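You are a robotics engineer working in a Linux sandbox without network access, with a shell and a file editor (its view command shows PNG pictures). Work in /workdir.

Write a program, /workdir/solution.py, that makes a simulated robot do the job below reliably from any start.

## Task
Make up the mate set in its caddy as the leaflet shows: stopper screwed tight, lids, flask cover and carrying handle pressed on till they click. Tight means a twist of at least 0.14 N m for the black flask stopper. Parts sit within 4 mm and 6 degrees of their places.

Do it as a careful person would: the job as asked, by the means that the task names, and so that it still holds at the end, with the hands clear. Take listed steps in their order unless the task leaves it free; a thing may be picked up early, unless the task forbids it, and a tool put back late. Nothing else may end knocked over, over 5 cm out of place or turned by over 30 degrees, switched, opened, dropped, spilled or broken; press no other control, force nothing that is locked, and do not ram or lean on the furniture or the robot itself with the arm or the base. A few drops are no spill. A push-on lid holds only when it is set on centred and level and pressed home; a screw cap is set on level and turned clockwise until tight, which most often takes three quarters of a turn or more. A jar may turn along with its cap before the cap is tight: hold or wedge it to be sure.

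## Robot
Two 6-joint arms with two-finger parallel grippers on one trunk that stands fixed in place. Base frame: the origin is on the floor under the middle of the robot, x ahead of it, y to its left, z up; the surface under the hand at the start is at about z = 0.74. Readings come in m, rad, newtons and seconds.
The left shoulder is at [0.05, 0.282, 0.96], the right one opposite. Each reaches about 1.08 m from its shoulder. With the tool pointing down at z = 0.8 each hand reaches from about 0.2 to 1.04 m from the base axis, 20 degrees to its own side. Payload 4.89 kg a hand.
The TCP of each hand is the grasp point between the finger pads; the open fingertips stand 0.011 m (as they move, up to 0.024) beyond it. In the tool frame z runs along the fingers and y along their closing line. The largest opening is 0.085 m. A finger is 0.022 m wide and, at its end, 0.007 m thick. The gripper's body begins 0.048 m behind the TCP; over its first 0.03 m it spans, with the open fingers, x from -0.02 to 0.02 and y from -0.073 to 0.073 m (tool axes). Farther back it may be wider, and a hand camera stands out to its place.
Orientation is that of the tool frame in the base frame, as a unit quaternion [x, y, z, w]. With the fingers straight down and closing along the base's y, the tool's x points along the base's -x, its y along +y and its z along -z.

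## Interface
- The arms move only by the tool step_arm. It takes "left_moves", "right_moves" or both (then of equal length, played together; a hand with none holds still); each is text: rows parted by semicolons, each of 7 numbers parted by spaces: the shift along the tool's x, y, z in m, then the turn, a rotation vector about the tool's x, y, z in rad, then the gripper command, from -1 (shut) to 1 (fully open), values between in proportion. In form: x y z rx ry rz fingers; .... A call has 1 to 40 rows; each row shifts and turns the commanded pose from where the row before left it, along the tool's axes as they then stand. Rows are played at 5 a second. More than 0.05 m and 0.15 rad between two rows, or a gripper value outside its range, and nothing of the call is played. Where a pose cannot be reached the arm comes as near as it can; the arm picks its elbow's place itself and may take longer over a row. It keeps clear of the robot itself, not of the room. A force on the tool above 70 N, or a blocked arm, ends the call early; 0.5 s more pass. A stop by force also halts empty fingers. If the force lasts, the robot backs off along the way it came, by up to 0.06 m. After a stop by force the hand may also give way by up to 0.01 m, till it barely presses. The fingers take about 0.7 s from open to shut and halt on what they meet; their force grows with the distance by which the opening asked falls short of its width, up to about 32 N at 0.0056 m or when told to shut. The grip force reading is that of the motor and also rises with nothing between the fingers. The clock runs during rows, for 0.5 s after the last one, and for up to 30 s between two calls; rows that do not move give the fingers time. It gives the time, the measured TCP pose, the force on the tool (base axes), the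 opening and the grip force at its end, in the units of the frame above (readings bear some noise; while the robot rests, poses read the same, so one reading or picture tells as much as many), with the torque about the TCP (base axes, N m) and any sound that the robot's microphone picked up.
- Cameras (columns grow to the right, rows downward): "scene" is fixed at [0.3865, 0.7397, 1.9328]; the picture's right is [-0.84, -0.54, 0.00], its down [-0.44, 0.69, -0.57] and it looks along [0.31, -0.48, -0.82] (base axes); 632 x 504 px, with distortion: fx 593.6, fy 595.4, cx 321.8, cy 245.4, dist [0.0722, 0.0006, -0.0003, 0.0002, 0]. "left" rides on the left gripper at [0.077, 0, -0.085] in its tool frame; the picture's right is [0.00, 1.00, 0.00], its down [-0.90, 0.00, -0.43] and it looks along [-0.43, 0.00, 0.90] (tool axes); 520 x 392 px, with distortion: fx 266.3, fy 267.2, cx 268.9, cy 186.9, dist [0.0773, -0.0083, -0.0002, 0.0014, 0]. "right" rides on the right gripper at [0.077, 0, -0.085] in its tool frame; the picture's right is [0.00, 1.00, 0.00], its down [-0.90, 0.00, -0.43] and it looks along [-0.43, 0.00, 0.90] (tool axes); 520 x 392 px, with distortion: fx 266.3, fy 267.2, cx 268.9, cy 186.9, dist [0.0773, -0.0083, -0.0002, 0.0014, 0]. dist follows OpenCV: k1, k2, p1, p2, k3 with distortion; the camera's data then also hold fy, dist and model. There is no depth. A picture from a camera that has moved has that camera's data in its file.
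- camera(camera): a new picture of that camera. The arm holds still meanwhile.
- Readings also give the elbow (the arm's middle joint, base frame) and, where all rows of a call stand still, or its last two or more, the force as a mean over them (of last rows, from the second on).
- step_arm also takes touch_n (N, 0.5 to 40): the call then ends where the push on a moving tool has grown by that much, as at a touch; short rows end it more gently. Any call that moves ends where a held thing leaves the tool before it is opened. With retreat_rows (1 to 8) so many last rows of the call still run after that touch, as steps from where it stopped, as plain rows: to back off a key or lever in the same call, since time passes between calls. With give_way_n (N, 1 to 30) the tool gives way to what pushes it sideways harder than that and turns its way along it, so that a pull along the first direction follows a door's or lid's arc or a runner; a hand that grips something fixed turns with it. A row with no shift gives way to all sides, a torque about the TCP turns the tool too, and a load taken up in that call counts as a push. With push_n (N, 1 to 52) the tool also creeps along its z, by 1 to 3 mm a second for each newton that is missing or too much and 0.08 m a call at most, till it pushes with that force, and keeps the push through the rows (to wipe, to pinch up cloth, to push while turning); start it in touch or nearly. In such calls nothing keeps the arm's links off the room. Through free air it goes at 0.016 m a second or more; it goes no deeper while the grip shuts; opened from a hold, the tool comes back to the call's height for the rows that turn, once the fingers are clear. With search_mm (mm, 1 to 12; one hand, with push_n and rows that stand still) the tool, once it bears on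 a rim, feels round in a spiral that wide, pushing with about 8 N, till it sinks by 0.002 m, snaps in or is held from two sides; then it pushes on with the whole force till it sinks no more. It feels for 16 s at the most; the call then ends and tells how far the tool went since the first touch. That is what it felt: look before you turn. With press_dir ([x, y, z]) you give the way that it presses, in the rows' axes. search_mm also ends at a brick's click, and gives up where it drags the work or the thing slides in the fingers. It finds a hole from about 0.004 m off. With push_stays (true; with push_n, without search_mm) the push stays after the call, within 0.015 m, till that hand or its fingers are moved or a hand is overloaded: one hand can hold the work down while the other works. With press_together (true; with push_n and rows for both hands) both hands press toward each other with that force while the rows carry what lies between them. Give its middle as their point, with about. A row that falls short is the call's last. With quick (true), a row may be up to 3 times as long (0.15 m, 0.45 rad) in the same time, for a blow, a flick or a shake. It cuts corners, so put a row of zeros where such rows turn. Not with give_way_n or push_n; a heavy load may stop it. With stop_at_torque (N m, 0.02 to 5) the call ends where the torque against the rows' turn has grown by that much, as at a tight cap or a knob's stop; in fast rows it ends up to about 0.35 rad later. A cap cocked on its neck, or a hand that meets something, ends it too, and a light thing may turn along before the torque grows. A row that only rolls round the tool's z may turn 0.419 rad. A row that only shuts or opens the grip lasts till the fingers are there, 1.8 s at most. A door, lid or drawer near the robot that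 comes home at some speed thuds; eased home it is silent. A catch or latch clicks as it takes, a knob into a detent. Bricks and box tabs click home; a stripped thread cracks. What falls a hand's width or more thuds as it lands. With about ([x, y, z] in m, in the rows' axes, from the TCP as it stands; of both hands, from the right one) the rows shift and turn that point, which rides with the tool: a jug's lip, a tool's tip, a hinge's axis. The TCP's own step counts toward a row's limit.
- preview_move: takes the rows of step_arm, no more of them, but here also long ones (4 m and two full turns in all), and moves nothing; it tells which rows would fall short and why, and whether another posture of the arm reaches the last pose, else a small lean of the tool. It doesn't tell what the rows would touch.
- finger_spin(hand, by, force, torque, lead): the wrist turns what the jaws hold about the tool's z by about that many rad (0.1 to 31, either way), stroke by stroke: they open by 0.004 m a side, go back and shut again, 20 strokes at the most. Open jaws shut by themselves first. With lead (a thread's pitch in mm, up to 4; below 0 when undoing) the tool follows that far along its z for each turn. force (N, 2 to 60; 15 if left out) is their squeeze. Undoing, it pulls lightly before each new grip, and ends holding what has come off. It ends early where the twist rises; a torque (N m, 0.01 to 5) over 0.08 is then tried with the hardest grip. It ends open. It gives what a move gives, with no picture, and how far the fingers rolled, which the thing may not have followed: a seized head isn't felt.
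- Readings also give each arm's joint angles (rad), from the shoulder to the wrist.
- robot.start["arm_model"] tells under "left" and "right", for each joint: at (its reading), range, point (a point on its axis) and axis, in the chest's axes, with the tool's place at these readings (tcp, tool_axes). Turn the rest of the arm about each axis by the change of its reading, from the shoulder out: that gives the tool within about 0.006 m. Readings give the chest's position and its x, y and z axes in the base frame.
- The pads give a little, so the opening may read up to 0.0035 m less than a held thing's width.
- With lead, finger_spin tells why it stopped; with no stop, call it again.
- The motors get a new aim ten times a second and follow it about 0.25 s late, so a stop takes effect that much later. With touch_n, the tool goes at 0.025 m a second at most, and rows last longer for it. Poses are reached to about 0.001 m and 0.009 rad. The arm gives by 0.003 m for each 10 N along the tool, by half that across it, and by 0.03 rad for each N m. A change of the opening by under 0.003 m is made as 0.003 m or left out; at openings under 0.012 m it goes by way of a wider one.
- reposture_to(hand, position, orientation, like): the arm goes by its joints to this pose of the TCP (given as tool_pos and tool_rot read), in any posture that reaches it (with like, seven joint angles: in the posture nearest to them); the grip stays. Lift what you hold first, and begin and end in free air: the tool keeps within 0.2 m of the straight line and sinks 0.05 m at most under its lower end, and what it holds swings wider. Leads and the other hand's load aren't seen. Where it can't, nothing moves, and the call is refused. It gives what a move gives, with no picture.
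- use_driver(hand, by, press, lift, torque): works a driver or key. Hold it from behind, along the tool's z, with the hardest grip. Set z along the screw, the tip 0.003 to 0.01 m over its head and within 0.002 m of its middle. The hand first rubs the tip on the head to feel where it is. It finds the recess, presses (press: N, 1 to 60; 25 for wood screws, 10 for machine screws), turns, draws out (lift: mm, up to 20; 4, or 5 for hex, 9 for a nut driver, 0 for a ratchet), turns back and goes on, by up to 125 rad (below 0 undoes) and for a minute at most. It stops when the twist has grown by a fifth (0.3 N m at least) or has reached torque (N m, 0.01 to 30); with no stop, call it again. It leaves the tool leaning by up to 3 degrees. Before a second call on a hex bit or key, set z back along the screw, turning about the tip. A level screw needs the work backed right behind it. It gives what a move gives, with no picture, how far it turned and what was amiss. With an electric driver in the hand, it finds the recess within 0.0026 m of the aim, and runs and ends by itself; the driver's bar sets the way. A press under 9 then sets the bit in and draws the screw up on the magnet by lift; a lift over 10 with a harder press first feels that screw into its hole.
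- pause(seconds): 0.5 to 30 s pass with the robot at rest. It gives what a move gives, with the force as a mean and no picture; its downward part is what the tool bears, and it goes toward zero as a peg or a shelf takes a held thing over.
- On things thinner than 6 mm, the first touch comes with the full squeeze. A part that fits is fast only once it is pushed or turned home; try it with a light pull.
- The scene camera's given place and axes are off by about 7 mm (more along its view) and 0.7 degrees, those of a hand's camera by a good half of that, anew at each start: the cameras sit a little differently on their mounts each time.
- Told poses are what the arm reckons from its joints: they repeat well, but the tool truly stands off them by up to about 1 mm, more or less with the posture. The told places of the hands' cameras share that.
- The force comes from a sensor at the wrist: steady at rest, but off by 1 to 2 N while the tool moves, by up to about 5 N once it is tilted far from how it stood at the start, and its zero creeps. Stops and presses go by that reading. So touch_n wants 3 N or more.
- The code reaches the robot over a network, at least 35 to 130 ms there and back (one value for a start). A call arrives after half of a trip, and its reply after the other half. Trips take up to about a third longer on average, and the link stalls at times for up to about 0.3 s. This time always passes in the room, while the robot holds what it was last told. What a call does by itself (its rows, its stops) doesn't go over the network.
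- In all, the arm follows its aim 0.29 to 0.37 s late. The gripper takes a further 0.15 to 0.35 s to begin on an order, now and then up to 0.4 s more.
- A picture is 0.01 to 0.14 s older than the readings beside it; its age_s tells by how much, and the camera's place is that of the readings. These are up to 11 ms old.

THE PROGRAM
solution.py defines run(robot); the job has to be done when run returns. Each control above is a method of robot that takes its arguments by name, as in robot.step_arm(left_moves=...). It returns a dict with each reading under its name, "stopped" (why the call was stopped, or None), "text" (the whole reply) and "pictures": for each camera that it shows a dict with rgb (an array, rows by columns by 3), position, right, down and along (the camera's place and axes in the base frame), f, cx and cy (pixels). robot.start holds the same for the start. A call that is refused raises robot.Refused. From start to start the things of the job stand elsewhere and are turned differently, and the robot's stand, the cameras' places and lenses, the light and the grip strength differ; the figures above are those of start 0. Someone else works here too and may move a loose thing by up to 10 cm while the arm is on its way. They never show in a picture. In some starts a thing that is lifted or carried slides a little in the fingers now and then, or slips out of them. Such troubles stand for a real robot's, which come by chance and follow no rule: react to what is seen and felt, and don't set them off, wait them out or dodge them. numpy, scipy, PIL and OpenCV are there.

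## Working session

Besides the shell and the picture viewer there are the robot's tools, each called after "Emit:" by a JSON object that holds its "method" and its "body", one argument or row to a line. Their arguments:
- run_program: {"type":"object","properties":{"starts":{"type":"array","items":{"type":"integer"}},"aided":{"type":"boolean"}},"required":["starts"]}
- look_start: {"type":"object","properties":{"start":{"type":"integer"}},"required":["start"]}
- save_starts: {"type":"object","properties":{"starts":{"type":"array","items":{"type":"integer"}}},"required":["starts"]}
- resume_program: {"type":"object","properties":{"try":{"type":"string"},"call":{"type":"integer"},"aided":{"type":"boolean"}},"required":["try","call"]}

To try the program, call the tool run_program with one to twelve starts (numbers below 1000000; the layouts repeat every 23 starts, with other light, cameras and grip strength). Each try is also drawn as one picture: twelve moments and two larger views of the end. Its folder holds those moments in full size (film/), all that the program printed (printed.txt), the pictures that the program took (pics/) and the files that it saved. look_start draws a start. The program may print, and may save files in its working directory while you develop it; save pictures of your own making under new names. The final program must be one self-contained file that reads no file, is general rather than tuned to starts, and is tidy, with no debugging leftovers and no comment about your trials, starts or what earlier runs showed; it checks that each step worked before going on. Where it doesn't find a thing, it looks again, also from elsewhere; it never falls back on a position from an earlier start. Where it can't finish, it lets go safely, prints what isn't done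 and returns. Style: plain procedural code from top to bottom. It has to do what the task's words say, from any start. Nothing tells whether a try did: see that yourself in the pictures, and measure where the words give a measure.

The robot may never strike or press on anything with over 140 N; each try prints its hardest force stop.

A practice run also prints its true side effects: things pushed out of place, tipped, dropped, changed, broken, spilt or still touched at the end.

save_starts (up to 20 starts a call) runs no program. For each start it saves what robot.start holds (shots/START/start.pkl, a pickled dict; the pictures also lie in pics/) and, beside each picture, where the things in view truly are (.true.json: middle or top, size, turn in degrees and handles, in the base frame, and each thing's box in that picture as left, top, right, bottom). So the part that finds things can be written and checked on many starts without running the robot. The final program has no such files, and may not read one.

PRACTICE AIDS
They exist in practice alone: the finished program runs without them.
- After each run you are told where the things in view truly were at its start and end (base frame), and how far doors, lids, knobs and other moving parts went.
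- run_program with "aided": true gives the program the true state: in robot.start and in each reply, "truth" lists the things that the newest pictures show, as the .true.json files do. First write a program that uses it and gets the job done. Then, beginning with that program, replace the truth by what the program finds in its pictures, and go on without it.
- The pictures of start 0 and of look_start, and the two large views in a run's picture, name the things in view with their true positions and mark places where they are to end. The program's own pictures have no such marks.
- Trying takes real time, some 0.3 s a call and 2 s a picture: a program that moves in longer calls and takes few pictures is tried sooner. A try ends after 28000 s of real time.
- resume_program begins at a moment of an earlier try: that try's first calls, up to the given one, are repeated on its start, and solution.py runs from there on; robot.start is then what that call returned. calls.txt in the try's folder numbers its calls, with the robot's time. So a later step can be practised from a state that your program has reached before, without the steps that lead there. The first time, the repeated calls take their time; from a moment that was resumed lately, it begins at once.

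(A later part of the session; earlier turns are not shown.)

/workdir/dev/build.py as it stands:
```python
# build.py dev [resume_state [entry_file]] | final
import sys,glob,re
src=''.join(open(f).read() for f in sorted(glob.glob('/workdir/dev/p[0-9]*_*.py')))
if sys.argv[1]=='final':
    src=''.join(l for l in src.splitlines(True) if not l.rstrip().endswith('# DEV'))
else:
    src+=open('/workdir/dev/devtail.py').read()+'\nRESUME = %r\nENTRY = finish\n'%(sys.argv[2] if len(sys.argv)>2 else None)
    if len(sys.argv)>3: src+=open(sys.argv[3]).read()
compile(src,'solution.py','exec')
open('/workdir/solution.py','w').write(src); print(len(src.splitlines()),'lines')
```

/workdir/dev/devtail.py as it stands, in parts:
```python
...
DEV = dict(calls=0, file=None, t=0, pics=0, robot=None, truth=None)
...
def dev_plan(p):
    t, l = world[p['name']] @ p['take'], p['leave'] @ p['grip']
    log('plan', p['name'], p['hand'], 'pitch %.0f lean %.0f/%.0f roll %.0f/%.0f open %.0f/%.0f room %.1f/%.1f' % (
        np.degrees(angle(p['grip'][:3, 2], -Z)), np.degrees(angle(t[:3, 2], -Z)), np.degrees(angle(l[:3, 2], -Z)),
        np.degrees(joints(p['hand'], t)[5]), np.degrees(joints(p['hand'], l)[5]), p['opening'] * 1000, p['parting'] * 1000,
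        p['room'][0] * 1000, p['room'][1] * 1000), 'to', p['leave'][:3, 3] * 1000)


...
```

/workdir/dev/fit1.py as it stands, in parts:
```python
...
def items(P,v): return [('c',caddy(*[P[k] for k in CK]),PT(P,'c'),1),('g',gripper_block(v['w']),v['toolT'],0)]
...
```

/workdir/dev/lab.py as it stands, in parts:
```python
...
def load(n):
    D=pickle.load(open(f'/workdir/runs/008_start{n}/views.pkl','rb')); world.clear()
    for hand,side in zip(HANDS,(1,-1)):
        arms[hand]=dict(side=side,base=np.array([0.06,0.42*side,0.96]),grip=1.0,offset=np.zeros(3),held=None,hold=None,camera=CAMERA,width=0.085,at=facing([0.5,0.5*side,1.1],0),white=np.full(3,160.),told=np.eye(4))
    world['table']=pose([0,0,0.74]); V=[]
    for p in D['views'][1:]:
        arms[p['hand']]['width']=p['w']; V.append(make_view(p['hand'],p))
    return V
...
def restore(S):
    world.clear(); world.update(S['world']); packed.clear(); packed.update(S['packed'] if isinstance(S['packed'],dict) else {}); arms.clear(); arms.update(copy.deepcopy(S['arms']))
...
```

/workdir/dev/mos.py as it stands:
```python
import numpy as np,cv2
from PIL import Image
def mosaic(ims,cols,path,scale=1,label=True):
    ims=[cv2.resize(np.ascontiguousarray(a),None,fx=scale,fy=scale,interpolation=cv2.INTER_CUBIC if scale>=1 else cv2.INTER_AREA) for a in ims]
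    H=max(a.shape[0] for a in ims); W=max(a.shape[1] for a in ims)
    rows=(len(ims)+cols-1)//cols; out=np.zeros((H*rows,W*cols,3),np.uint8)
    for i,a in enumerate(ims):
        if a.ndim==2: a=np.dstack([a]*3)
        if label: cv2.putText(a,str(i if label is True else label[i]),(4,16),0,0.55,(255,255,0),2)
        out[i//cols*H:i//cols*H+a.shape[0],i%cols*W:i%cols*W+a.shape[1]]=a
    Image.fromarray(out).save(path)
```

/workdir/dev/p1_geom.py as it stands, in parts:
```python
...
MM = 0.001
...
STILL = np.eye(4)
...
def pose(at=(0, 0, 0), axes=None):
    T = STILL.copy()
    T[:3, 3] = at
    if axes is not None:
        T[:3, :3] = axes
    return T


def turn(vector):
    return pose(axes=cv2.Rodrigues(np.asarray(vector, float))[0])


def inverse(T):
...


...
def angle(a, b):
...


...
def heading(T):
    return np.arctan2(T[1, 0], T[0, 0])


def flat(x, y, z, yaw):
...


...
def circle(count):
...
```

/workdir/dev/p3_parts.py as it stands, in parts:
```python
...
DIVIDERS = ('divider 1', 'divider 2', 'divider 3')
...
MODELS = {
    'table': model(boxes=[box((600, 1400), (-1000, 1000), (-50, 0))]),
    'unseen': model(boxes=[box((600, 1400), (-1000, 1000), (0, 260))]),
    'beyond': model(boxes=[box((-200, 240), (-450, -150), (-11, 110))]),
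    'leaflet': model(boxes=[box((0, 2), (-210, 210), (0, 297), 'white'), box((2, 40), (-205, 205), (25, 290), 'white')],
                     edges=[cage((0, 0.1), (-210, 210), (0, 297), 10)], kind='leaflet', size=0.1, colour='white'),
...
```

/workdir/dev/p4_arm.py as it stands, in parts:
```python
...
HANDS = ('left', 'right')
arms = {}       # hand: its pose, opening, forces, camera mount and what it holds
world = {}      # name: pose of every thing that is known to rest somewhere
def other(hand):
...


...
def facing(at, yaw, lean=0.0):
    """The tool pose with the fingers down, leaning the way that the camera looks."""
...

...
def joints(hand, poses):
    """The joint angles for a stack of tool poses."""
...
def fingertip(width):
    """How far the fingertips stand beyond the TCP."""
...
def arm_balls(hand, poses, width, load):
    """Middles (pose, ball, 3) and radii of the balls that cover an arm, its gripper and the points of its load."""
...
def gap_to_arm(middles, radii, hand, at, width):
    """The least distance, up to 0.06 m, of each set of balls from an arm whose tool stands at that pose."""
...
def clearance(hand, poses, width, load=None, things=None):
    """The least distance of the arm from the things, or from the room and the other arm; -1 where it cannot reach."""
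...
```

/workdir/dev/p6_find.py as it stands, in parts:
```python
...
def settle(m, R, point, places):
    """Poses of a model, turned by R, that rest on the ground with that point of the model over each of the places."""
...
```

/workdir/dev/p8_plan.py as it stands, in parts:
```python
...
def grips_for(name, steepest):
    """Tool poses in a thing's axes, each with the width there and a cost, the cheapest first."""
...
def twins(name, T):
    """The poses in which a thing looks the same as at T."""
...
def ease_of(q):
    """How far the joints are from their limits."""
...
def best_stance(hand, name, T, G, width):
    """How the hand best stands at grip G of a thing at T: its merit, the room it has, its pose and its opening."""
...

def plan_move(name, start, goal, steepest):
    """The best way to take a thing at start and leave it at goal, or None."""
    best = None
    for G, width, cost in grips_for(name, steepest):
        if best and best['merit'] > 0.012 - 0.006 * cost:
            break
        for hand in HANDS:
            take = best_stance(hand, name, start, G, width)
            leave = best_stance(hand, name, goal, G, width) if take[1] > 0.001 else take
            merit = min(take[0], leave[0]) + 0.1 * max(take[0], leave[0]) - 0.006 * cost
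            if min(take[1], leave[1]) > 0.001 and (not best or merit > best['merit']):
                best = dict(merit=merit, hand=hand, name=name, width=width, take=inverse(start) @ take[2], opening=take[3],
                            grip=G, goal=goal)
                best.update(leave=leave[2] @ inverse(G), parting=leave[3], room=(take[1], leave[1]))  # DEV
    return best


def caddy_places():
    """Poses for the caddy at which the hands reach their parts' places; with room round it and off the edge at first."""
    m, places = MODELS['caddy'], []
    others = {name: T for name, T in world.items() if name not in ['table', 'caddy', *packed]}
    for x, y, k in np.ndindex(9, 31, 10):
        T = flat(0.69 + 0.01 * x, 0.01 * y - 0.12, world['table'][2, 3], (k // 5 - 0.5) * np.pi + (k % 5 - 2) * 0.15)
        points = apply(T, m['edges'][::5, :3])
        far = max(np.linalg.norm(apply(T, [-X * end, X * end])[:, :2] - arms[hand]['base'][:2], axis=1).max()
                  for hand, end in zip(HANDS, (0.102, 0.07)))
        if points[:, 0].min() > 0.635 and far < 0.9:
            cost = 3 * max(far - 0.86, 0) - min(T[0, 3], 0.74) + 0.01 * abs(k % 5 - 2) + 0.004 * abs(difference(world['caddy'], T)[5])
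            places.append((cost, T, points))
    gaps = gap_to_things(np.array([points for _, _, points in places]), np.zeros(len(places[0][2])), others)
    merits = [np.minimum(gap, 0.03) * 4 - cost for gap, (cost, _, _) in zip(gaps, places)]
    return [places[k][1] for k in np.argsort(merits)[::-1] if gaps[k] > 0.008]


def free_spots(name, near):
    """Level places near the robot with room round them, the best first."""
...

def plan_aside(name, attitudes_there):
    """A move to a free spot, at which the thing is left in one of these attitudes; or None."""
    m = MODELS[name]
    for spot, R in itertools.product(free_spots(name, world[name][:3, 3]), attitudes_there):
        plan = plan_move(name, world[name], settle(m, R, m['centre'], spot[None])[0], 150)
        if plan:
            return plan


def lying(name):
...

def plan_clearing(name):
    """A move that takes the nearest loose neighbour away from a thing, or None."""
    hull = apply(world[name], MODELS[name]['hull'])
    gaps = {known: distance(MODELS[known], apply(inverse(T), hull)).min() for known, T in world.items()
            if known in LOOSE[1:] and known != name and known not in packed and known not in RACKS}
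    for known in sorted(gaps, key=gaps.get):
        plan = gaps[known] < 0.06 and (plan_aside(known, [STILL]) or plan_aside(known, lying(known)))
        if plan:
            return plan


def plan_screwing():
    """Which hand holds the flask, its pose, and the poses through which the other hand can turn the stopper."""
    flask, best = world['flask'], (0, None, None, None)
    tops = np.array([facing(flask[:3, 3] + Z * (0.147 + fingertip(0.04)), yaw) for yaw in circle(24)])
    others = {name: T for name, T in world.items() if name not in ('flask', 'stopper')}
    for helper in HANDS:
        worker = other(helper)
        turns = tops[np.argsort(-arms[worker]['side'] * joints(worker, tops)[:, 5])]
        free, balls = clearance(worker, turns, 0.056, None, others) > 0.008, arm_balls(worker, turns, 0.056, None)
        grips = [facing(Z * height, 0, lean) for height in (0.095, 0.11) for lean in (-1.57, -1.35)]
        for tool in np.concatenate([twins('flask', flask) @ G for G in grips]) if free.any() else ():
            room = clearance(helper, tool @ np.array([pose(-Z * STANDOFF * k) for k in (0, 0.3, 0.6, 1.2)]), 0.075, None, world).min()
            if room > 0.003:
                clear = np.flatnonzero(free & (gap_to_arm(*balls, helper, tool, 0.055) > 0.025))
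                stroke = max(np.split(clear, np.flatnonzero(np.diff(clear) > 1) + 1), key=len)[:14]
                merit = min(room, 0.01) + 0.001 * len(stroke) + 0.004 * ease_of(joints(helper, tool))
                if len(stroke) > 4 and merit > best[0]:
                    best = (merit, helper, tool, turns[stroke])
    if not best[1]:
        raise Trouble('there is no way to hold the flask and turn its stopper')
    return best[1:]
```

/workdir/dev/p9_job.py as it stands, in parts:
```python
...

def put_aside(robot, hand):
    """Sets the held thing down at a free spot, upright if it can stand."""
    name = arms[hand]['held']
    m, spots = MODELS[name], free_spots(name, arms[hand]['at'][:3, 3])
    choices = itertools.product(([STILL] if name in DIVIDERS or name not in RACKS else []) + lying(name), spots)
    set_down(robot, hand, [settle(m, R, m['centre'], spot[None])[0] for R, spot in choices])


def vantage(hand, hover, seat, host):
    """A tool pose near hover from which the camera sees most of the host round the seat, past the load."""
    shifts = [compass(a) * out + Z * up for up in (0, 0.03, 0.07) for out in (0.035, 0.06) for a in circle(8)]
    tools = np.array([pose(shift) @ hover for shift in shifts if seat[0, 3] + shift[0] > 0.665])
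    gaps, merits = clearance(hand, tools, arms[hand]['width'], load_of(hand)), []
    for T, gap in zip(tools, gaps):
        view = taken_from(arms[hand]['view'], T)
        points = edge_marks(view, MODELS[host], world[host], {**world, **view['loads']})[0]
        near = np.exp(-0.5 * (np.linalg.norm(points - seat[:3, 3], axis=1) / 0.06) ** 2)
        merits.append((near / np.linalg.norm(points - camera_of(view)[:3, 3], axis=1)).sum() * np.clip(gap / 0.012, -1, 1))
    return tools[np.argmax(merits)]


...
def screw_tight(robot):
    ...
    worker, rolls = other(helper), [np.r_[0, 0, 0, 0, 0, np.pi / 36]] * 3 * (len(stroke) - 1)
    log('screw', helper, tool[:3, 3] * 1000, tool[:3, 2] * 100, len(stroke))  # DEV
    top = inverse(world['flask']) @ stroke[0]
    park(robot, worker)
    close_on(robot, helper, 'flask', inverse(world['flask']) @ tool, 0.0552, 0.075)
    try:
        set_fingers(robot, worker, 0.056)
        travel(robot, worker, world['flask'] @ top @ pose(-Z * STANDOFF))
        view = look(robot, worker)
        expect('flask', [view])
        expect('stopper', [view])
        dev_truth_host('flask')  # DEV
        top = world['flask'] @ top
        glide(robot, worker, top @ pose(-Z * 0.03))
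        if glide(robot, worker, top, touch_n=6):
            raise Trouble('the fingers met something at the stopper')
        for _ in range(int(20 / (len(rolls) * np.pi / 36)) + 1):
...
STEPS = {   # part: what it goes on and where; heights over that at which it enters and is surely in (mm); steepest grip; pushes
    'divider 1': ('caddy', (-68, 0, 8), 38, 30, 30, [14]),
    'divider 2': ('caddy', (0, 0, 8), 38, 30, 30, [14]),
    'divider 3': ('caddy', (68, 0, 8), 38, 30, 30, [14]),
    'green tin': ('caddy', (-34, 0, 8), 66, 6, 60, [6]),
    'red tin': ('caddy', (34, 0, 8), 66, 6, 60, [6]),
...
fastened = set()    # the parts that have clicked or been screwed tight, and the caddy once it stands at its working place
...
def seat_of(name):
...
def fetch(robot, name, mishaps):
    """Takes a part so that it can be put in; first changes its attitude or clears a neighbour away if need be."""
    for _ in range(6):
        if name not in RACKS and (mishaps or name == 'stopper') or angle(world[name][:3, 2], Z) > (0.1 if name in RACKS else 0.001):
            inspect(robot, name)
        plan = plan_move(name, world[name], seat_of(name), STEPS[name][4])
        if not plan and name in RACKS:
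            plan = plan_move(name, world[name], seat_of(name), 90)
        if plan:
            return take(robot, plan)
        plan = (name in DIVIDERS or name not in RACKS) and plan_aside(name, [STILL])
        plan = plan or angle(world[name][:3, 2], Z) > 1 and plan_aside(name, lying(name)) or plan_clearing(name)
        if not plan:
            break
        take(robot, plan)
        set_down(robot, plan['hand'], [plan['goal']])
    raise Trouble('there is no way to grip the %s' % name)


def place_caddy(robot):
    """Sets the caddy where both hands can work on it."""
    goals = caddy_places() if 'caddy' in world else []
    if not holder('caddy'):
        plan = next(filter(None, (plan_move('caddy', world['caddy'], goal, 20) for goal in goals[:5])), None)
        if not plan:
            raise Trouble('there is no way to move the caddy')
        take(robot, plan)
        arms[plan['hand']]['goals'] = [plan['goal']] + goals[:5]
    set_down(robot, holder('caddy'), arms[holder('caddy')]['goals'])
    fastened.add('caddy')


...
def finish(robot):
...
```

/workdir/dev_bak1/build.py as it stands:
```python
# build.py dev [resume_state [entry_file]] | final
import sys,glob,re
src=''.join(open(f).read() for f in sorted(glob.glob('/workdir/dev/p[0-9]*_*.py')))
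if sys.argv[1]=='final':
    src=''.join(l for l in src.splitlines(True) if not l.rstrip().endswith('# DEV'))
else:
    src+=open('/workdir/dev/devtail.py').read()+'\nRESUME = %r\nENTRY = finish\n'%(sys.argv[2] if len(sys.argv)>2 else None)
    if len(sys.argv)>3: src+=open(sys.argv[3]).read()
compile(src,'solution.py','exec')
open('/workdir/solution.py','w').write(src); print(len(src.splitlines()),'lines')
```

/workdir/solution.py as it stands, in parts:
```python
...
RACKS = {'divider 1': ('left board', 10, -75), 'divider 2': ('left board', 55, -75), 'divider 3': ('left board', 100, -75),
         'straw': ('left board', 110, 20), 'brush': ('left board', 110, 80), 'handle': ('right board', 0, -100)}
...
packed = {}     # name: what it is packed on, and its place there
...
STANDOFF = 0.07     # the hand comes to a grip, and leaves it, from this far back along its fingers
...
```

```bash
        if name not in fastened and mishaps < 2:
            raise Trouble('the %s did not click' % name)
    packed[name] = (host, pose(np.array(at) * MM))
    if view and not (confirm('caddy', [view]) | True and confirm(name, [view]) and seated(name)):
        del packed[name]
        raise Trouble('the %s does not sit in its place' % name)
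    if name == 'stopper' and name not in fastened:
        try:
            screw_tight(robot)
        finally:
            del packed[name]
        packed[name] = (host, pose(Z * 0.1285))
        world[name] = world[host] @ packed[name][1]
    dev_truth(name)  # DEV


def recover(robot, number):
    """After a mishap: feels whether the loads are still there, and looks at the whole table again."""
    for hand in HANDS:
        name, arms[hand]['held'] = arms[hand]['held'], None
        if name:
            set_fingers(robot, hand, 0)
            arms[hand]['held'] = name if arms[hand]['width'] > 0.003 else None
        glide(robot, hand, raised(hand, arms[hand]['at'], min(arms[hand]['at'][2, 3] + 0.05, 1.1)), 0.02)
    look_again(robot, number)


def work(robot):
    """Takes the steps in their order. After a mishap it looks round and tries again; at the end it looks round once more."""
    mishaps, shaken, checked = collections.Counter(), False, False
    while True:
        name = 'caddy' if 'caddy' not in fastened else next((name for name in STEPS if name not in packed), 'set')
        if name == 'set' and checked:
            return
        try:
            if shaken or name == 'set':
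                recover(robot, mishaps[name] // 2 + (name in missing() and mishaps[name] == 0))
                shaken, checked = False, name == 'set'
                continue
            dev_checkpoint(name)  # DEV
            for hand in HANDS:
                if arms[hand]['held'] not in (None, name):
                    put_aside(robot, hand)
            if name in missing():
                raise Trouble('the %s is not to be seen' % name)
            if name == 'caddy':
                place_caddy(robot)
            else:
                pack(robot, name, mishaps[name])
        except (Trouble, robot.Refused) as trouble:
            log('TROUBLE', trouble)  # DEV
            mishaps[name], shaken = mishaps[name] + 1, True
            if mishaps[name] > 6:
                raise Trouble(trouble)


def run(robot):
    for hand, side in zip(HANDS, BOTH):
        arms[hand] = dict(side=side, base=np.array(robot.start['chest position']) + [0.06, 0.42 * side, 0], grip=1.0,
                          offset=np.zeros(3), held=None, hold=None, clicked=False, camera=CAMERA, white=np.full(3, 160.0))
    note_readings(robot.start, HANDS)
    learn_room(robot)
    finish(robot)


def finish(robot):
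    try:
        work(robot)
    except Trouble as trouble:
        print('Stopped: %s.' % trouble)
    for hand in HANDS:
        with contextlib.suppress(Trouble, robot.Refused):
            if arms[hand]['held']:
                put_aside(robot, hand)
            park(robot, hand)
    undone = [name for name in STEPS if name not in packed or name in CLICKING and name not in fastened]
    print('Not done: %s.' % ', '.join(undone) if undone else 'The set is made up.')
EOF
python - <<'EOF'
s=open('/workdir/dev/p1_geom.py').read()
s=s.replace('import functools\n','import collections\nimport contextlib\nimport functools\n')
open('/workdir/dev/p1_geom.py','w').write(s)
s=open('/workdir/dev/p8_plan.py').read()
s=s.replace('def free_spots(name):','def free_spots(name, near):').replace("np.linalg.norm(places - world[name][:3, 3], axis=1) - np.max","np.linalg.norm(places - near, axis=1) - np.max")
s=s.replace('itertools.product(free_spots(name), attitudes_there)','itertools.product(free_spots(name, world[name][:3, 3]), attitudes_there)')
open('/workdir/dev/p8_plan.py','w').write(s)
s=open('/workdir/dev/devtail.py').read()
s=s.replace('''class Spy:''','''DEV_EXTRA = ('fastened',)
SHORTS = {'mate caddy':'caddy','caddy divider':'divider','slim blue flask':'flask','small wooden mate':'mate','steel mate straw':'straw','straw brush':'brush','green yerba tin':'green tin','red sugar tin':'red tin','white pourer':'pourer','black flask stopper':'stopper','steel flask cover':'cover','green tin lid':'green lid','red tin lid':'red lid'}


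def dev_true(name, T):
    c = apply(T, MODELS[name]['centre'])
    things = DEV['truth']['things'] if isinstance(DEV['truth'], dict) else DEV['truth']
    mine = [t for t in things or () if SHORTS.get(t['name']) == name.rstrip(' 123')]
    if mine:
        t = min(mine, key=lambda t: np.linalg.norm(t['centre'] - c))
        return 'est-true %s T%.0f/%d' % ((c - t['centre']) * 1000, np.degrees(angle(T[:3, 2], Z)), t['tilt'])
    return ''


def dev_held(hand, T):
    text = dev_true(arms[hand]['held'], T)
    if text: log('     held', text)


def dev_rest(name):
    log('     rest', name, apply(world[name], MODELS[name]['centre']) * 1000, dev_true(name, world[name]))


def dev_truth_host(name):
    text = dev_true(name, world[name])
    if text: log('     host', name, text)


class Spy:''')
s=s.replace("    print('t %.0f cpu %.0f packed %d' % (DEV['t'], time.process_time() - t0, len(packed)))","    print('t %.0f cpu %.0f packed %d troubles %d' % (DEV['t'], time.process_time() - t0, len(packed), open('log.txt').read().count('TROUBLE')))")
s=s.replace("        c = apply(T, MODELS[name]['centre']); v = judge","        c = apply(T, MODELS[name]['centre']); v = judge")
s=s.replace("""    t = min([t for t in things if name.split()[0] in t['name']] or things, key=lambda t: np.linalg.norm(t['centre'] - c))
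""","""    mine = [t for t in things if SHORTS.get(t['name']) == name.rstrip(' 123')]
    if not mine:
        return
    t = min(mine, key=lambda t: np.linalg.norm(t['centre'] - c))
""")
s=s.replace("""            ENTRY(Spy(robot))""","""            for a in arms.values():
                a.setdefault('clicked', False)
            spy = Spy(robot)
            for h in HANDS:
                look(spy, h)
            ENTRY(spy)""")
open('/workdir/dev/devtail.py','w').write(s)
EOF
cat x10.py x11.py; ls /tmp/s*.pkl
```

```text
# offline: learn_room on saved surveys + planning
exec(open('/workdir/dev/lab.py').read())
for n in [int(a) for a in sys.argv[1:]] or SURV:
    V=load(n); t0=time.time()
    survey=lambda r:V; glide=lambda *a,**k:None
    learn_room(None); print(n,'%.0fs'%(time.time()-t0)); pickle.dump(dev_state(),open(f'/tmp/s{n}.pkl','wb'))
exec(open('/workdir/dev/lab.py').read())
V=os.environ.get('V')
for n in [int(a) for a in sys.argv[1:]]:
    restore(pickle.load(open(f'/tmp/s{n}.pkl','rb')))
    t00=time.time(); P=caddy_places(); L=[]
    p=plan_move('caddy',world['caddy'],P[0],20)
    if V: dev_plan(p)
    world['caddy']=P[0]
    for name,host,at,depth,steep,force in STEPS:
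        goal=world[host]@pose(np.array(at)*MM); s=''
        for k in range(4 if name in world else 0):
            p=plan_move(name,world[name],goal,steep); final=bool(p); p=p or plan_regrip(name)
            if not p: s+=' NOPLAN'; break
            if V: dev_plan(p)
            s+=' %s%.0f/w%.0f/r%.0f'%('' if final else 'RE',np.degrees(angle(p['grip'][:3,2],-Z)),p['width']*1000,min(p['room'])*1000)
            if final: break
            world[name]=p['leave']
        if not s.startswith(' 0/') or min(p['room'])<0.003 or 'w6/' in s: L.append(name+(s or ' missing'))
        world[name]=goal; packed[name]=(host,pose(np.array(at)*MM))
    print(n,n%23,'%.0fs'%(time.time()-t00),len(P),P[0][:2,3]*1000,'y%.0f'%np.degrees(heading(P[0])),'; '.join(L))
/tmp/s23.pkl
/tmp/s24.pkl
/tmp/s25.pkl
/tmp/s27.pkl
/tmp/s29.pkl
/tmp/s30.pkl
/tmp/s33.pkl
/tmp/s34.pkl
/tmp/s35.pkl
/tmp/s43.pkl
/tmp/s44.pkl
/tmp/s45.pkl
```

```bash
cd /workdir/dev; sed -i "s/^        look(robot, worker)$/        look(robot, worker)  # DEV/" p9_job.py
cat > x11.py <<'EOF'
exec(open('/workdir/dev/lab.py').read())
V=os.environ.get('V')
def state_of(a):
    if '_' in a:
        d=glob.glob(f'/workdir/runs/{a}/')[0]; f=min(glob.glob(d+'state_*.pkl'),key=lambda f:int(f.split('_')[-1][:-4])); return pickle.load(open(f,'rb'))
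    return pickle.load(open(f'/tmp/s{a}.pkl','rb'))
class Fake(Exception): pass
for a in sys.argv[1:]:
    restore(state_of(a)); fastened.clear()
    for h in HANDS: arms[h]['at']=facing([0.5,0.5*arms[h]['side'],1.1],0)
    t00=time.time(); P=caddy_places(); L=[]; S=[]
    def inspect(*a): pass
    def take(robot,p):
        if V: dev_plan(p)
        S.append('%s%s%.0f/w%.0f/r%.0f'%(p['hand'][0],'' if p['name']==name else '['+p['name']+']',np.degrees(angle(p['grip'][:3,2],-Z)),p['width']*1000,min(p['room'])*1000)); DEV['p']=p
    def set_down(robot,h,g): world[DEV['p']['name']]=DEV['p']['leave']
    name='caddy'
    p=next(filter(None,(plan_move('caddy',world['caddy'],g,20) for g in P[:5])),None)
    if not p: L.append('caddy NOPLAN')
    world['caddy']=p['goal'] if p else P[0]; C=world['caddy']
    for name in STEPS:
        S.clear()
        if name not in world: S.append('missing')
        else:
            try: fetch(None,name,0)
            except Trouble: S.append('NOPLAN')
        s=' '.join(S)
        if len(S)>1 or not s[1:].startswith('0/') or min(DEV['p']['room'])<0.002 or 'w6/' in s: L.append(name+' '+s)
        world[name]=seat_of(name); packed[name]=(STEPS[name][0],pose(np.array(STEPS[name][1])*MM))
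        if name=='stopper':
            try:
                h,T,st=plan_screwing(); L.append('screw %s z%.0f az%.0f n%d'%(h[0],T[2,3]*1000,np.degrees(np.arctan2(T[1,2],T[0,2])),len(st)))
            except Trouble: L.append('screw NOPLAN')
    print(a,'%.0fs'%(time.time()-t00),len(P),C[:2,3]*1000,'y%.0f'%np.degrees(heading(C)),'; '.join(L),flush=True)
EOF
export OMP_NUM_THREADS=1 OPENBLAS_NUM_THREADS=1; (python x11.py 23 24 25 27 29 30 > /tmp/a1.txt 2>&1 &  python x11.py 33 34 35 43 44 45 > /tmp/a2.txt 2>&1; wait); cat /tmp/a1.txt /tmp/a2.txt
```

```text
23 3s 424 [740.  50.] y99 green tin r40/w55/r8; screw NOPLAN; pourer 1 r60/w18/r2 r0/w18/r5; pourer 2 r10/w18/r5; red lid r10/w57/r3
24 3s 232 [710. -40.] y90 red tin r30/w55/r1; flask l30/w55/r5; screw NOPLAN; pourer 2 r20/w18/r4
25 10s 371 [720.  70.] y99 green tin NOPLAN; flask l60/w55/r1; screw NOPLAN
27 3s 63 [690. 130.] y90 green tin r10/w55/r3; screw NOPLAN; pourer 2 NOPLAN
29 35s 362 [740. -40.] y73 green tin r50/w55/r2; red tin r20/w55/r2; stopper l130/w28/r5 l90/w40/r12 l90/w40/r12 l90/w40/r12 l90/w40/r12 l90/w40/r12 NOPLAN; screw NOPLAN; straw l10/w7/r6
30 3s 121 [690. 120.] y90 divider 3 l10/w69/r4; green tin l50/w55/r2; red tin r50/w55/r2; screw NOPLAN; green lid l10/w57/r3; straw l10/w7/r12; brush l10/w12/r12
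33 85s 66 [740. -40.] y-107 red tin r80/w55/r6 r80/w55/r12 r80/w55/r12 r80/w55/r12 r80/w55/r12 r80/w55/r12 NOPLAN; flask missing; stopper r90/w28/r6 r80/w40/r12 r80/w40/r12 r80/w40/r12 r80/w40/r12 r80/w40/r12 NOPLAN; screw NOPLAN; pourer 1 r40/w18/r3 r0/w18/r5
34 19s 363 [740.  50.] y-81 green tin r[pourer 2]70/w18/r2 NOPLAN; flask l30/w55/r8; screw l z843 az-111 n6; pourer 2 r60/w18/r2 r0/w18/r5
35 2s 285 [710.  80.] y99 green tin r10/w55/r3; red tin r10/w55/r3; screw NOPLAN; cover NOPLAN; straw l10/w7/r12; brush l10/w12/r12
43 1s 502 [740.  30.] y-81 red tin r50/w55/r2; flask missing; stopper l10/w40/r6; screw l z843 az-111 n6; pourer 1 missing; pourer 2 missing; handle missing
44 34s 341 [740.  50.] y99 red tin r50/w55/r2; flask l40/w55/r5; stopper l100/w28/r6 l90/w40/r12 l90/w40/r12 l90/w40/r12 l90/w40/r12 l90/w40/r12 NOPLAN; screw NOPLAN; pourer 1 r10/w18/r5
45 4s 90 [700. 120.] y-90 green tin r10/w55/r3; red tin r30/w55/r7; flask l30/w55/r4; stopper l50/w40/r5 l0/w40/r9; screw NOPLAN; pourer 1 r50/w18/r2 r0/w18/r5; pourer 2 r20/w18/r4
```

```bash
cd /workdir/dev; cat > x13.py <<'EOF'
exec(open('/workdir/dev/lab.py').read())
restore(pickle.load(open('/tmp/s23.pkl','rb')))
for h in HANDS: arms[h]['at']=facing([0.5,0.5*arms[h]['side'],1.1],0)
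for C in (flat(0.74,0.05,0.74,np.pi/2),flat(0.72,0.05,0.74,-np.pi/2)):
    world['caddy']=C
    for name in list(STEPS)[:8]: world[name]=seat_of(name)
    flask=world['flask']; print('flask',flask[:3,3]*1000)
    tops = np.array([facing(flask[:3, 3] + Z * (0.147 + fingertip(0.04)), yaw) for yaw in circle(24)])
    others = {name: T for name, T in world.items() if name not in ('flask', 'stopper')}
    for helper in HANDS:
        worker = other(helper)
        turns = tops[np.argsort(-arms[worker]['side'] * joints(worker, tops)[:, 5])]
        free, balls = clearance(worker, turns, 0.056, None, others) > 0.008, arm_balls(worker, turns, 0.056, None)
        print(helper,'free',free.sum())
        for height,lean in ((0.1,-1.57),(0.1,-1.3),(0.1,-1.75)):
          for tool in twins('flask', flask) @ facing(Z*height,0,lean):
            az=np.degrees(np.arctan2(tool[1,2],tool[0,2]))
            if abs(az)>125: continue
            way=tool @ np.array([pose(-Z * STANDOFF * k) for k in (0, 0.3, 0.6, 1.2)])
            room = clearance(helper, way, 0.075, None, world).min()
            g=gap_to_arm(*balls, helper, tool, 0.055)
            if room>-0.9 and round(az)%30==0 or room>0.003: print('  h%.0f l%.0f az%4.0f'%(height*1000,np.degrees(lean),az),'q',np.degrees(joints(helper,tool)).round(),'room %.0f'%(room*1000),' '.join('%d'%(v*1000) for v in g[::2]))
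EOF
export OMP_NUM_THREADS=1; python x13.py | cut -c1-150
```

```text
flask [740. -52. 748.]
left free 22
  h100 l-74 az -60 q [ 13.  62.  88. 218.  45. 164.] room 3 -19 3 22 22 3 -19 -19 3 13 13 3 -19
  h100 l-74 az  15 q [  38.   68.   72.  205.  141. -160.] room 9 24 15 -10 -18 -10 15 9 15 -10 -18 -10 15
right free 22
  h100 l-74 az -15 q [  31.   62.   88.  218.  134. -165.] room 10 22 3 -19 -19 3 13 13 3 -19 -19 3 22
  h100 l-74 az  60 q [  3.  59.  97. 219.  36. 158.] room -5 -18 -10 15 9 15 -10 -18 -10 15 24 15 -10
  h100 l-74 az 120 q [ 2. 65. 46. 52. 31. 27.] room -35 15 9 15 -10 -18 -10 15 24 15 -10 -18 -10
flask [720. 152. 748.]
left free 23
  h100 l-74 az-120 q [-5. 60. 55. 51. 38. 21.] room 10 15 -10 -18 -10 15 24 15 -10 -18 -10 15 9
  h100 l-74 az-105 q [-7. 52. 74. 72. 27. 33.] room 10 3 -19 -19 3 22 22 3 -19 -19 3 13 13
  h100 l-74 az -45 q [ -4.  56. 110. 233.  44. 163.] room 10 -19 3 22 22 3 -19 -19 3 13 13 3 -19
  h100 l-74 az  30 q [  27.   59.   95.  217.  144. -158.] room 10 24 15 -10 -18 -10 15 9 15 -10 -18 -10 15
  h100 l-100 az  30 q [ 27.  78.  72. 258. 146. 164.] room -59 36 35 35 33 35 35 36 35 35 33 35 35
right free 22
  h100 l-74 az -15 q [  45.   74.   57.  191.  147. -155.] room 9 24 15 -10 -18 -10 15 9 15 -10 -18 -10 15
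  h100 l-74 az  -0 q [  42.   70.   67.  206.  131. -166.] room 9 22 3 -19 -19 3 13 13 3 -19 -19 3 22
```

```bash
cd /workdir/dev; sed -i 's/((0.1,-1.57),(0.1,-1.3),(0.1,-1.75))/((0.1,1.4),(0.1,1.25),(0.11,1.45))/; s/if room>-0.9 and round(az)%30==0 or room>0.003/if room>-0.9 and round(az)%30==0/' x13.py; export OMP_NUM_THREADS=1; python x13.py | cut -c1-130
```

```text
flask [740. -52. 748.]
left free 22
  h100 l80 az -60 q [ 13.  66.  85. 226.  44. -10.] room -30 24 25 25 25 25 24 24 25 25 25 25 24
  h100 l80 az -30 q [ 24.  65.  89. 234.  84.  -1.] room 3 25 25 25 25 24 24 25 25 25 25 24 24
  h100 l80 az  -0 q [ 35.  68.  78. 225. 124.   7.] room 9 25 25 25 24 24 25 25 25 25 24 24 25
  h100 l72 az-120 q [  10.   67.   43.   63.   27. -139.] room -2 19 18 18 19 20 20 19 18 18 19 20 20
  h100 l72 az -60 q [ 13.  60.  89. 213.  46. -18.] room -2 18 19 20 20 19 18 18 19 20 20 19 18
  h100 l72 az -30 q [ 24.  60.  92. 223.  84.  -2.] room 10 19 20 20 19 18 18 19 20 20 19 18 18
  h100 l72 az  -0 q [ 34.  63.  82. 213. 123.  12.] room 9 20 20 19 18 18 19 20 20 19 18 18 19
  h110 l83 az -60 q [ 13.  67.  83. 230.  43.  -7.] room -36 17 17 16 16 17 17 17 17 16 16 17 17
  h110 l83 az -30 q [ 24.  65.  88. 236.  84.  -1.] room -1 17 16 16 17 17 17 17 16 16 17 17 17
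  h110 l83 az  -0 q [ 35.  69.  77. 227. 125.   5.] room 5 16 16 17 17 17 17 16 16 17 17 17 17
right free 22
  h100 l80 az 120 q [   2.   70.   39.   39.   30. -162.] room -28 25 27 25 25 26 25 25 27 25 25 26 25
  h100 l80 az  -0 q [ 26.  64.  92. 235. 116.   5.] room 10 25 25 26 25 25 27 25 25 26 25 25 27
  h100 l80 az  30 q [ 13.  62. 100. 241.  73.  -3.] room -12 25 26 25 25 27 25 25 26 25 25 27 25
  h100 l80 az  60 q [  3.  63.  93. 228.  34. -15.] room -29 26 25 25 27 25 25 26 25 25 27 25 25
  h100 l72 az 120 q [   3.   63.   49.   58.   33. -149.] room -34 18 22 18 19 19 19 18 22 18 19 19 19
  h100 l72 az -30 q [ 34.  62.  82. 197. 148.  33.] room 10 22 18 19 19 19 18 22 18 19 19 19 18
  h100 l72 az  -0 q [ 26.  58.  96. 224. 115.   9.] room 9 18 19 19 19 18 22 18 19 19 19 18 22
  h100 l72 az  30 q [ 13.  56. 103. 230.  74.  -5.] room 1 19 19 19 18 22 18 19 19 19 18 22 18
  h100 l72 az  60 q [  4.  57.  98. 214.  38. -25.] room -14 19 19 18 22 18 19 19 19 18 22 18 19
  h110 l83 az  -0 q [ 26.  64.  91. 238. 116.   3.] room 10 17 17 19 17 17 19 17 17 19 17 17 19
  h110 l83 az  30 q [ 13.  62.  99. 244.  73.  -2.] room -10 17 19 17 17 19 17 17 19 17 17 19 17
flask [720. 152. 748.]
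left free 23
  h100 l80 az -30 q [  2.  59. 110. 248.  62.  -5.] room 10 25 25 27 25 25 26 25 25 27 25 25 26
  h100 l80 az   0 q [ 17.  60. 106. 246. 107.   3.] room 10 25 27 25 25 26 25 25 27 25 25 26 25
  h100 l80 az  30 q [ 28.  64.  91. 227. 146.  15.] room 9 27 25 25 26 25 25 27 25 25 26 25 25
  h100 l72 az -30 q [  2.  54. 113. 236.  64.  -9.] room 9 19 18 22 18 19 19 19 18 22 18 19 19
  h100 l72 az   0 q [ 17.  55. 109. 235. 106.   5.] room 9 18 22 18 19 19 19 18 22 18 19 19 19
  h100 l72 az  30 q [ 27.  57.  96. 212. 143.  26.] room 10 22 18 19 19 19 18 22 18 19 19 19 18
  h100 l72 az-120 q [  -5.   59.   57.   56.   39. -156.] room 10 18 19 19 19 18 22 18 19 19 19 18 22
  h110 l83 az -30 q [  2.  60. 109. 251.  62.  -4.] room 10 17 17 19 17 17 19 17 17 19 17 17 19
  h110 l83 az   0 q [ 17.  61. 105. 249. 107.   2.] room 10 17 19 17 17 19 17 17 19 17 17 19 17
  h110 l83 az  30 q [ 28.  65.  89. 231. 147.  11.] room 10 19 17 17 19 17 17 19 17 17 19 17 17
right free 22
  h100 l80 az   0 q [ 43.  74.  63. 214. 132.   9.] room 10 25 25 24 24 25 25 25 25 24 24 25 25
  h100 l80 az  30 q [ 33.  68.  79. 227.  93.   0.] room 3 25 24 24 25 25 25 25 24 24 25 25 25
  h100 l80 az  60 q [ 22.  69.  77. 223.  53.  -8.] room -34 24 24 25 25 25 25 24 24 25 25 25 25
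  h100 l72 az   0 q [ 42.  68.  69. 203. 130.  16.] room 9 20 19 18 18 19 20 20 19 18 18 19 20
  h100 l72 az  30 q [ 33.  63.  82. 217.  93.   1.] room 10 19 18 18 19 20 20 19 18 18 19 20 20
  h100 l72 az  60 q [ 23.  63.  81. 212.  55. -14.] room -2 18 18 19 20 20 19 18 18 19 20 20 19
  h110 l83 az   0 q [ 43.  75.  62. 217. 132.   6.] room 9 16 17 17 17 17 16 16 17 17 17 17 16
  h110 l83 az  30 q [ 33.  69.  78. 229.  93.   0.] room -1 17 17 17 17 16 16 17 17 17 17 16 16
  h110 l83 az  60 q [ 22.  69.  76. 226.  52.  -5.] room -40 17 17 17 16 16 17 17 17 17 16 16 17
```

```bash
cd /workdir/dev; python - <<'EOF'
s=open('p8_plan.py').read()
s=s.replace("for height in (0.095, 0.11) for lean in (-1.57, -1.35)]","for height in (0.093, 0.1) for lean in (1.4, 1.3)]")
s=s.replace("""                clear = np.flatnonzero(free & (gap_to_arm(*balls, helper, tool, 0.055) > 0.025))
                stroke = max(np.split(clear, np.flatnonzero(np.diff(clear) > 1) + 1), key=len)[:14]
                merit = min(room, 0.01) + 0.001 * len(stroke) + 0.004 * ease_of(joints(helper, tool))
""","""                apart = gap_to_arm(*balls, helper, tool, 0.055)
                clear = np.flatnonzero(free & (apart > 0.018))
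                stroke = max(np.split(clear, np.flatnonzero(np.diff(clear) > 1) + 1), key=len)[1:16]
                merit = min(room, 0.008) + 0.0005 * len(stroke) + 0.004 * ease_of(joints(helper, tool)) + 0.3 * np.median(apart)
""")
old=s[s.index('def plan_move('):s.index('def caddy_places(')]
new='''def plan_move(name, start, goals, steepest):
    """The best way to take a thing at start and leave it at the first of the goals that can be served; or None."""
    grips = grips_for(name, steepest)
    taking = functools.lru_cache(None)(lambda k, hand: best_stance(hand, name, start, *grips[k][:2]))
    for goal in goals:
        best = None
        for (k, (G, width, cost)), hand in itertools.product(enumerate(grips), HANDS):
            if best and best['merit'] > 0.012 - 0.006 * cost:
                break
            take = taking(k, hand)
            leave = best_stance(hand, name, goal, G, width) if take[1] > 0.001 else take
            merit = min(take[0], leave[0]) + 0.1 * max(take[0], leave[0]) - 0.006 * cost
            if min(take[1], leave[1]) > 0.001 and (not best or merit > best['merit']):
                best = dict(merit=merit, hand=hand, name=name, width=width, take=inverse(start) @ take[2], opening=take[3],
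                            grip=G, goal=goal)
                best.update(leave=leave[2] @ inverse(G), parting=leave[3], room=(take[1], leave[1]))  # DEV
        if best:
            return best


'''
s=s.replace(old,new)
old=s[s.index('def plan_aside('):s.index('def plan_clearing(')]
new='''def resting_poses(name, near, upright=True, lying=True):
    """Poses in which a thing can be left at a free spot: upright, or else lying with its top towards the robot."""
    m, spots = MODELS[name], np.array(free_spots(name, near))
    ways = [STILL] if upright and (name in DIVIDERS or name not in RACKS) else []
    ways += [turn(Z * a) @ turn((X if name == 'handle' else Y) * np.pi / 2) for a in (3.1, 2.4, 3.9, 1.6, 4.7) if lying]
    return [T for R in ways for T in settle(m, R, m['centre'], spots)]


def plan_aside(name, **ways):
    return plan_move(name, world[name], resting_poses(name, world[name][:3, 3], **ways), 150)


'''
s=s.replace(old,new)
s=s.replace("plan = gaps[known] < 0.06 and (plan_aside(known, [STILL]) or plan_aside(known, lying(known)))","plan = gaps[known] < 0.06 and plan_aside(known)")
open('p8_plan.py','w').write(s)
s=open('p9_job.py').read()
old=s[s.index('def put_aside('):s.index('def vantage(')]
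new='''def put_aside(robot, hand):
    set_down(robot, hand, resting_poses(arms[hand]['held'], arms[hand]['at'][:3, 3]))


'''
s=s.replace(old,new)
old=s[s.index("        plan = plan_move(name, world[name], seat_of(name), STEPS[name][4])"):s.index("        if not plan:\n            break\n        take(robot, plan)")]
new='''        plan = plan_move(name, world[name], [seat_of(name)], STEPS[name][4])
        if not plan and name in RACKS:
            plan = plan_move(name, world[name], [seat_of(name)], 90)
        if plan:
            return take(robot, plan)
        plan = plan_aside(name, lying=angle(world[name][:3, 2], Z) > 1) or plan_clearing(name)
'''
s=s.replace(old,new)
s=s.replace("plan = next(filter(None, (plan_move('caddy', world['caddy'], goal, 20) for goal in goals[:5])), None)","plan = plan_move('caddy', world['caddy'], goals[:5], 20)")
open('p9_job.py','w').write(s)
s=open('x11.py').read()
s=s.replace("p=next(filter(None,(plan_move('caddy',world['caddy'],g,20) for g in P[:5])),None)","p=plan_move('caddy',world['caddy'],P[:5],20)")
open('x11.py','w').write(s)
EOF
export OMP_NUM_THREADS=1 OPENBLAS_NUM_THREADS=1; (python x11.py 23 24 25 27 29 30 > /tmp/a1.txt 2>&1 &  python x11.py 33 34 35 43 44 45 > /tmp/a2.txt 2>&1; wait); cat /tmp/a1.txt /tmp/a2.txt
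```

```text
23 2s 424 [740.  50.] y99 green tin r40/w55/r8; screw r z848 az9 n15; pourer 1 r60/w18/r2 r0/w18/r5; pourer 2 r10/w18/r5; red lid r10/w57/r3
24 2s 232 [710. -40.] y90 red tin r30/w55/r1; flask l30/w55/r5; screw l z848 az-30 n15; pourer 2 r20/w18/r4
25 2s 371 [720.  70.] y99 green tin NOPLAN; flask l60/w55/r1; screw l z848 az-21 n15
27 2s 63 [690. 130.] y90 green tin r10/w55/r3; screw r z841 az45 n15; pourer 2 NOPLAN
29 3s 362 [740. -40.] y73 green tin r50/w55/r2; red tin r20/w55/r2; stopper l120/w28/r4 l30/w40/r4; screw r z841 az43 n15; straw l10/w7/r6
30 2s 121 [690. 120.] y90 divider 3 l10/w69/r4; green tin l50/w55/r2; red tin r50/w55/r2; screw r z841 az45 n15; green lid l10/w57/r3; straw l10/w7/r12; brush l10/w12/r12
33 22s 66 [740. -40.] y-107 red tin r80/w55/r6 l50/w55/r2; flask missing; stopper r90/w28/r6 l70/w40/r11 l70/w40/r11 l70/w40/r11 l70/w40/r11 l70/w40/r11 NOPLAN; screw l z848 az-17 n15; pourer 1 r40/w18/r3 r0/w18/r5
34 4s 363 [740.  50.] y-81 green tin r[pourer 2]70/w18/r2 NOPLAN; flask l30/w55/r8; screw l z841 az-36 n15; pourer 2 r40/w18/r3 r0/w18/r5
35 2s 285 [710.  80.] y99 green tin r10/w55/r3; red tin r10/w55/r3; screw l z848 az-21 n15; cover NOPLAN; straw l10/w7/r12; brush l10/w12/r12
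43 2s 502 [740.  30.] y-81 red tin r50/w55/r2; flask missing; stopper l10/w40/r6; screw l z841 az-36 n15; pourer 1 missing; pourer 2 missing; handle missing
44 5s 341 [740.  50.] y99 red tin r50/w55/r2; flask l40/w55/r5; stopper l100/w28/r6 l50/w40/r8 l0/w40/r9; screw r z848 az9 n15; pourer 1 r10/w18/r5
45 3s 90 [700. 120.] y-90 green tin r10/w55/r3; red tin r30/w55/r7; flask l30/w55/r4; stopper l50/w40/r5 l0/w40/r9; screw r z848 az15 n15; pourer 1 r50/w18/r2 r0/w18/r5; pourer 2 r20/w18/r4
```

```bash
cd /workdir/dev; cat > e_go.py <<'EOF'
def ENTRY(robot):
    fastened.add('caddy')
    finish(robot)
EOF
python build.py dev /workdir/runs/011_start13/state_244.pkl e_go.py
```

```text
1908 lines
```

Emit:
{"method": "resume_program", "body": {
  "try": "011_start13",
  "call": 244,
  "aided": true
}}

```text
start 13: the program ran to its end; ended at 1039 s after 256 calls; force stops 0; side effects: none; picture: runs/014_start13/film.png
truly, at the start (base frame, m): mate caddy middle [0.818, 0.163, 0.768], turned -10.0 degrees; caddy divider middle [0.83, 0.38, 0.784], turned 0.0 degrees; caddy divider middle [0.875, 0.38, 0.784], turned 0.0 degrees; caddy divider middle [0.92, 0.38, 0.784], turned 0.0 degrees; slim blue flask middle [0.83, 0.499, 0.822], turned 78.0 degrees; small wooden mate middle [0.744, 0.343, 0.791], turned 45.0 degrees; steel mate straw middle [0.93, 0.475, 0.826], turned -90.0 degrees; straw brush middle [0.93, 0.535, 0.813], turned -90.0 degrees; green yerba tin middle [0.91, -0.054, 0.789], turned -133.0 degrees; white pourer middle [0.777, -0.08, 0.764], turned 129.0 degrees; red sugar tin middle [0.952, -0.174, 0.789], turned -139.0 degrees; white pourer middle [0.864, -0.21, 0.764], turned -6.0 degrees; black flask stopper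 middle [0.73, 0.455, 0.767], turned 180.0 degrees; steel flask cover middle [0.979, 0.415, 0.767], turned -63.0 degrees; green tin lid middle [0.656, -0.098, 0.767], turned 167.0 degrees; red tin lid middle [0.661, -0.212, 0.767], turned 90.0 degrees
truly, at the end (base frame, m): mate caddy middle [0.702, 0.121, 0.768], turned 90.0 degrees; caddy divider middle [0.692, 0.053, 0.781], turned -90.0 degrees; caddy divider middle [0.691, 0.121, 0.781], turned -90.0 degrees; caddy divider middle [0.691, 0.189, 0.781], turned -90.0 degrees; slim blue flask middle [0.69, 0.019, 0.819], turned 41.0 degrees; small wooden mate middle [0.691, 0.223, 0.788], turned -42.0 degrees; steel mate straw middle [0.93, 0.475, 0.826], turned -90.0 degrees; straw brush middle [0.93, 0.535, 0.814], turned -90.0 degrees; green yerba tin middle [0.692, 0.089, 0.786], turned 85.0 degrees; white pourer middle [0.692, 0.156, 0.83], turned 143.0 degrees; red sugar tin middle [0.692, 0.156, 0.786], turned -14.0 degrees; white pourer middle [0.692, 0.09, 0.83], turned 172.0 degrees; black flask stopper middle [0.69, 0.019, 0.892], turned 152.0 degrees; steel flask cover middle [0.979, 0.415, 0.767], turned -63.0 degrees; green tin lid middle [0.656, -0.098, 0.767], turned 167.0 degrees; red tin lid middle [0.661, -0.212, 0.767], turned 90.0 degrees
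Stopped: the stopper is not where it should be.
Not done: stopper, red lid, green lid, cover, straw, brush, handle.
t 1039 cpu 23 packed 9 troubles 7
```

```bash
cd /workdir; head -62 runs/014_start13/log.txt | cut -c1-200; grep -n TROUBLE runs/014_start13/log.txt
```

```text
#245 pic left
#246 pic right
==== stopper call 246 t 0
#250 pic left
#252 pic left
#255 pic left
  inspect stopper [ 0.7  0.  -0.1] [-0.  -0.   0.1] n167 e64 w55 c80
     rest stopper [729.9 454.5 764.7] est-true [-0.1 -0.5 -2.3] T0/0
plan stopper left pitch 0 lean 0/0 roll -1/7 open 64/64 room 3.5/8.5 to [693.8  19.  882.8]
#258 pic left
  near stopper [ 0.   0.4 -0. ] [-0. -0. -0.] n55 e71 w62 c89
#260 t494 step l {'touch_n': 6} F [-0.1  0.   0.7] M [-1.  0.  0.] w64.4 
#261 pic left
  near stopper [0.1 0.1 0. ] [ 0. -0.  0.] n110 e72 w65 c82
width 39.1 40.0
grip off [ 0.5 -0.5 -0.3 -4.4 -4.2 -2.3]
#264 pic left
  near stopper [-0.3 -0.   0.1] [-0.  -0.8 -0. ] n44 e64 w61 c57
     held est-true [ 0.5  0.6 -2.5] T1/0
#266 pic left
  near stopper [-0.1  0.   0.1] [ 0.  -0.2 -0. ] n44 e67 w62 c69
     held est-true [ 1.1 -0.  -3.3] T0/1
  near caddy [-1.7 -0.  -0.1] [-0.  0. -0.] n279 e75 w66 c75
  near flask [ 0.4 -0.1  0. ] [ 0.   0.  -0.1] n148 e70 w67 c64
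#269 pic left
  near stopper [ 0.4  0.  -0.3] [ 0.  0. -0.] n43 e51 w49 c72
     held est-true [ 0.1 -0.2 -2.5] T0/1
     host flask est-true [-0.7  0.1 -0. ] T0/0
#271 t509 step l {'touch_n': 5} F [-0.8 -0.2  1.3] M [  6. -11.   0.] w39.1 stop 7: touch
touch (0, 0) -1.7 [ 0.1 -0.5 -1.7  4.1 -2.   2.2]
#274 pic left
  near caddy [-0.3  0.1 -0. ] [-0.  0.  0.] n395 e67 w63 c74
  far stopper [-3.4  0.8 -0. ] [ 0. -0. -0.] n55 e46 w39 c92
screw left [692.1  19.2 848. ] [ 98.5   0.5 -17.1] 15
#277 pic left
  near flask [-3.2  0.2 -0.3] [-0.  0. -0.] n89 e72 w52 c88
#279 t522 step l {'touch_n': 6} F [-1.1  4.1  4.2] M [ -1.  47. -52.] w75.2 
#280 pic left
  near flask [-1.4  0.  -0. ] [-0.  -0.  -0.1] n146 e70 w49 c81
width 55.7 55.2
#284 pic right
  far flask [3.1 0.7 0. ] [ 0. -0.  0.] n113 e60 w50 c63
  near stopper [ 2.  -0.3 -0. ] [-0.  0. -0.] n55 e65 w59 c59
     host flask est-true [0.6 0.1 0. ] T0/0
#286 t535 step r {'touch_n': 6} F [ 0.2 -0.6 -0.2] M [ 9.  0. -1.] w56.4 
#288 t546 step r {'push_n': 5, 'stop_at_torque': 0.35} F [ 0.3 -2.7  5.7] M [ 5. -6.  2.] w39.1 
#289 t547 step r {'push_n': 5, 'stop_at_torque': 0.35} F [ 1.6 -1.7  3.6] M [-1. -5.  1.] w39.1 
stroke -1.5 twist 1.0
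#293 t566 step r {'push_n': 5, 'stop_at_torque': 0.35} F [ 2.2 -2.5  5.4] M [-3.  6.  0.] w40.0 
#294 t567 step r {'push_n': 5, 'stop_at_torque': 0.35} F [ 1.7 -3.4  5.3] M [-14.  -1.   2.] w40.0 
stroke -2.7 twist 2.0
#298 t585 step r {'push_n': 5, 'stop_at_torque': 0.35} F [ 1.7 -2.4  5.4] M [-16.   3.   2.] w39.6 
#299 t586 step r {'push_n': 5, 'stop_at_torque': 0.35} F [ 2.3 -2.5  5.3] M [-17.  13.   0.] w39.6 
stroke -4.8 twist 0.0
#303 t602 step r {'push_n': 5, 'stop_at_torque': 0.35} F [0.7 0.9 0.3] M [  3.   2. -25.] w39.1 stop 19: the torque grew by the amount asked
stroke -2.3 twist -25.0
#307 t609 step r {'push_n': 5, 'stop_at_torque': 0.35} F [0.2 0.3 0. ] M [-12.  -9. -26.] w39.1 stop 2: the torque grew by the amount asked
stroke -0.1 twist -26.0
#311 t615 step r {'push_n': 5, 'stop_at_torque': 0.35} F [1.3 0.  0. ] M [  7.   3. -29.] w39.1 stop 3: the torque grew by the amount asked
stroke -0.0 twist -29.0
#316 pic right
TROUBLE the stopper does not get tight
62:TROUBLE the stopper does not get tight
115:TROUBLE the stopper is not where it should be
168:TROUBLE the stopper is not to be seen
221:TROUBLE the stopper is not to be seen
273:TROUBLE the stopper is not where it should be
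325:TROUBLE the stopper is not where it should be
379:TROUBLE the stopper is not where it should be
```

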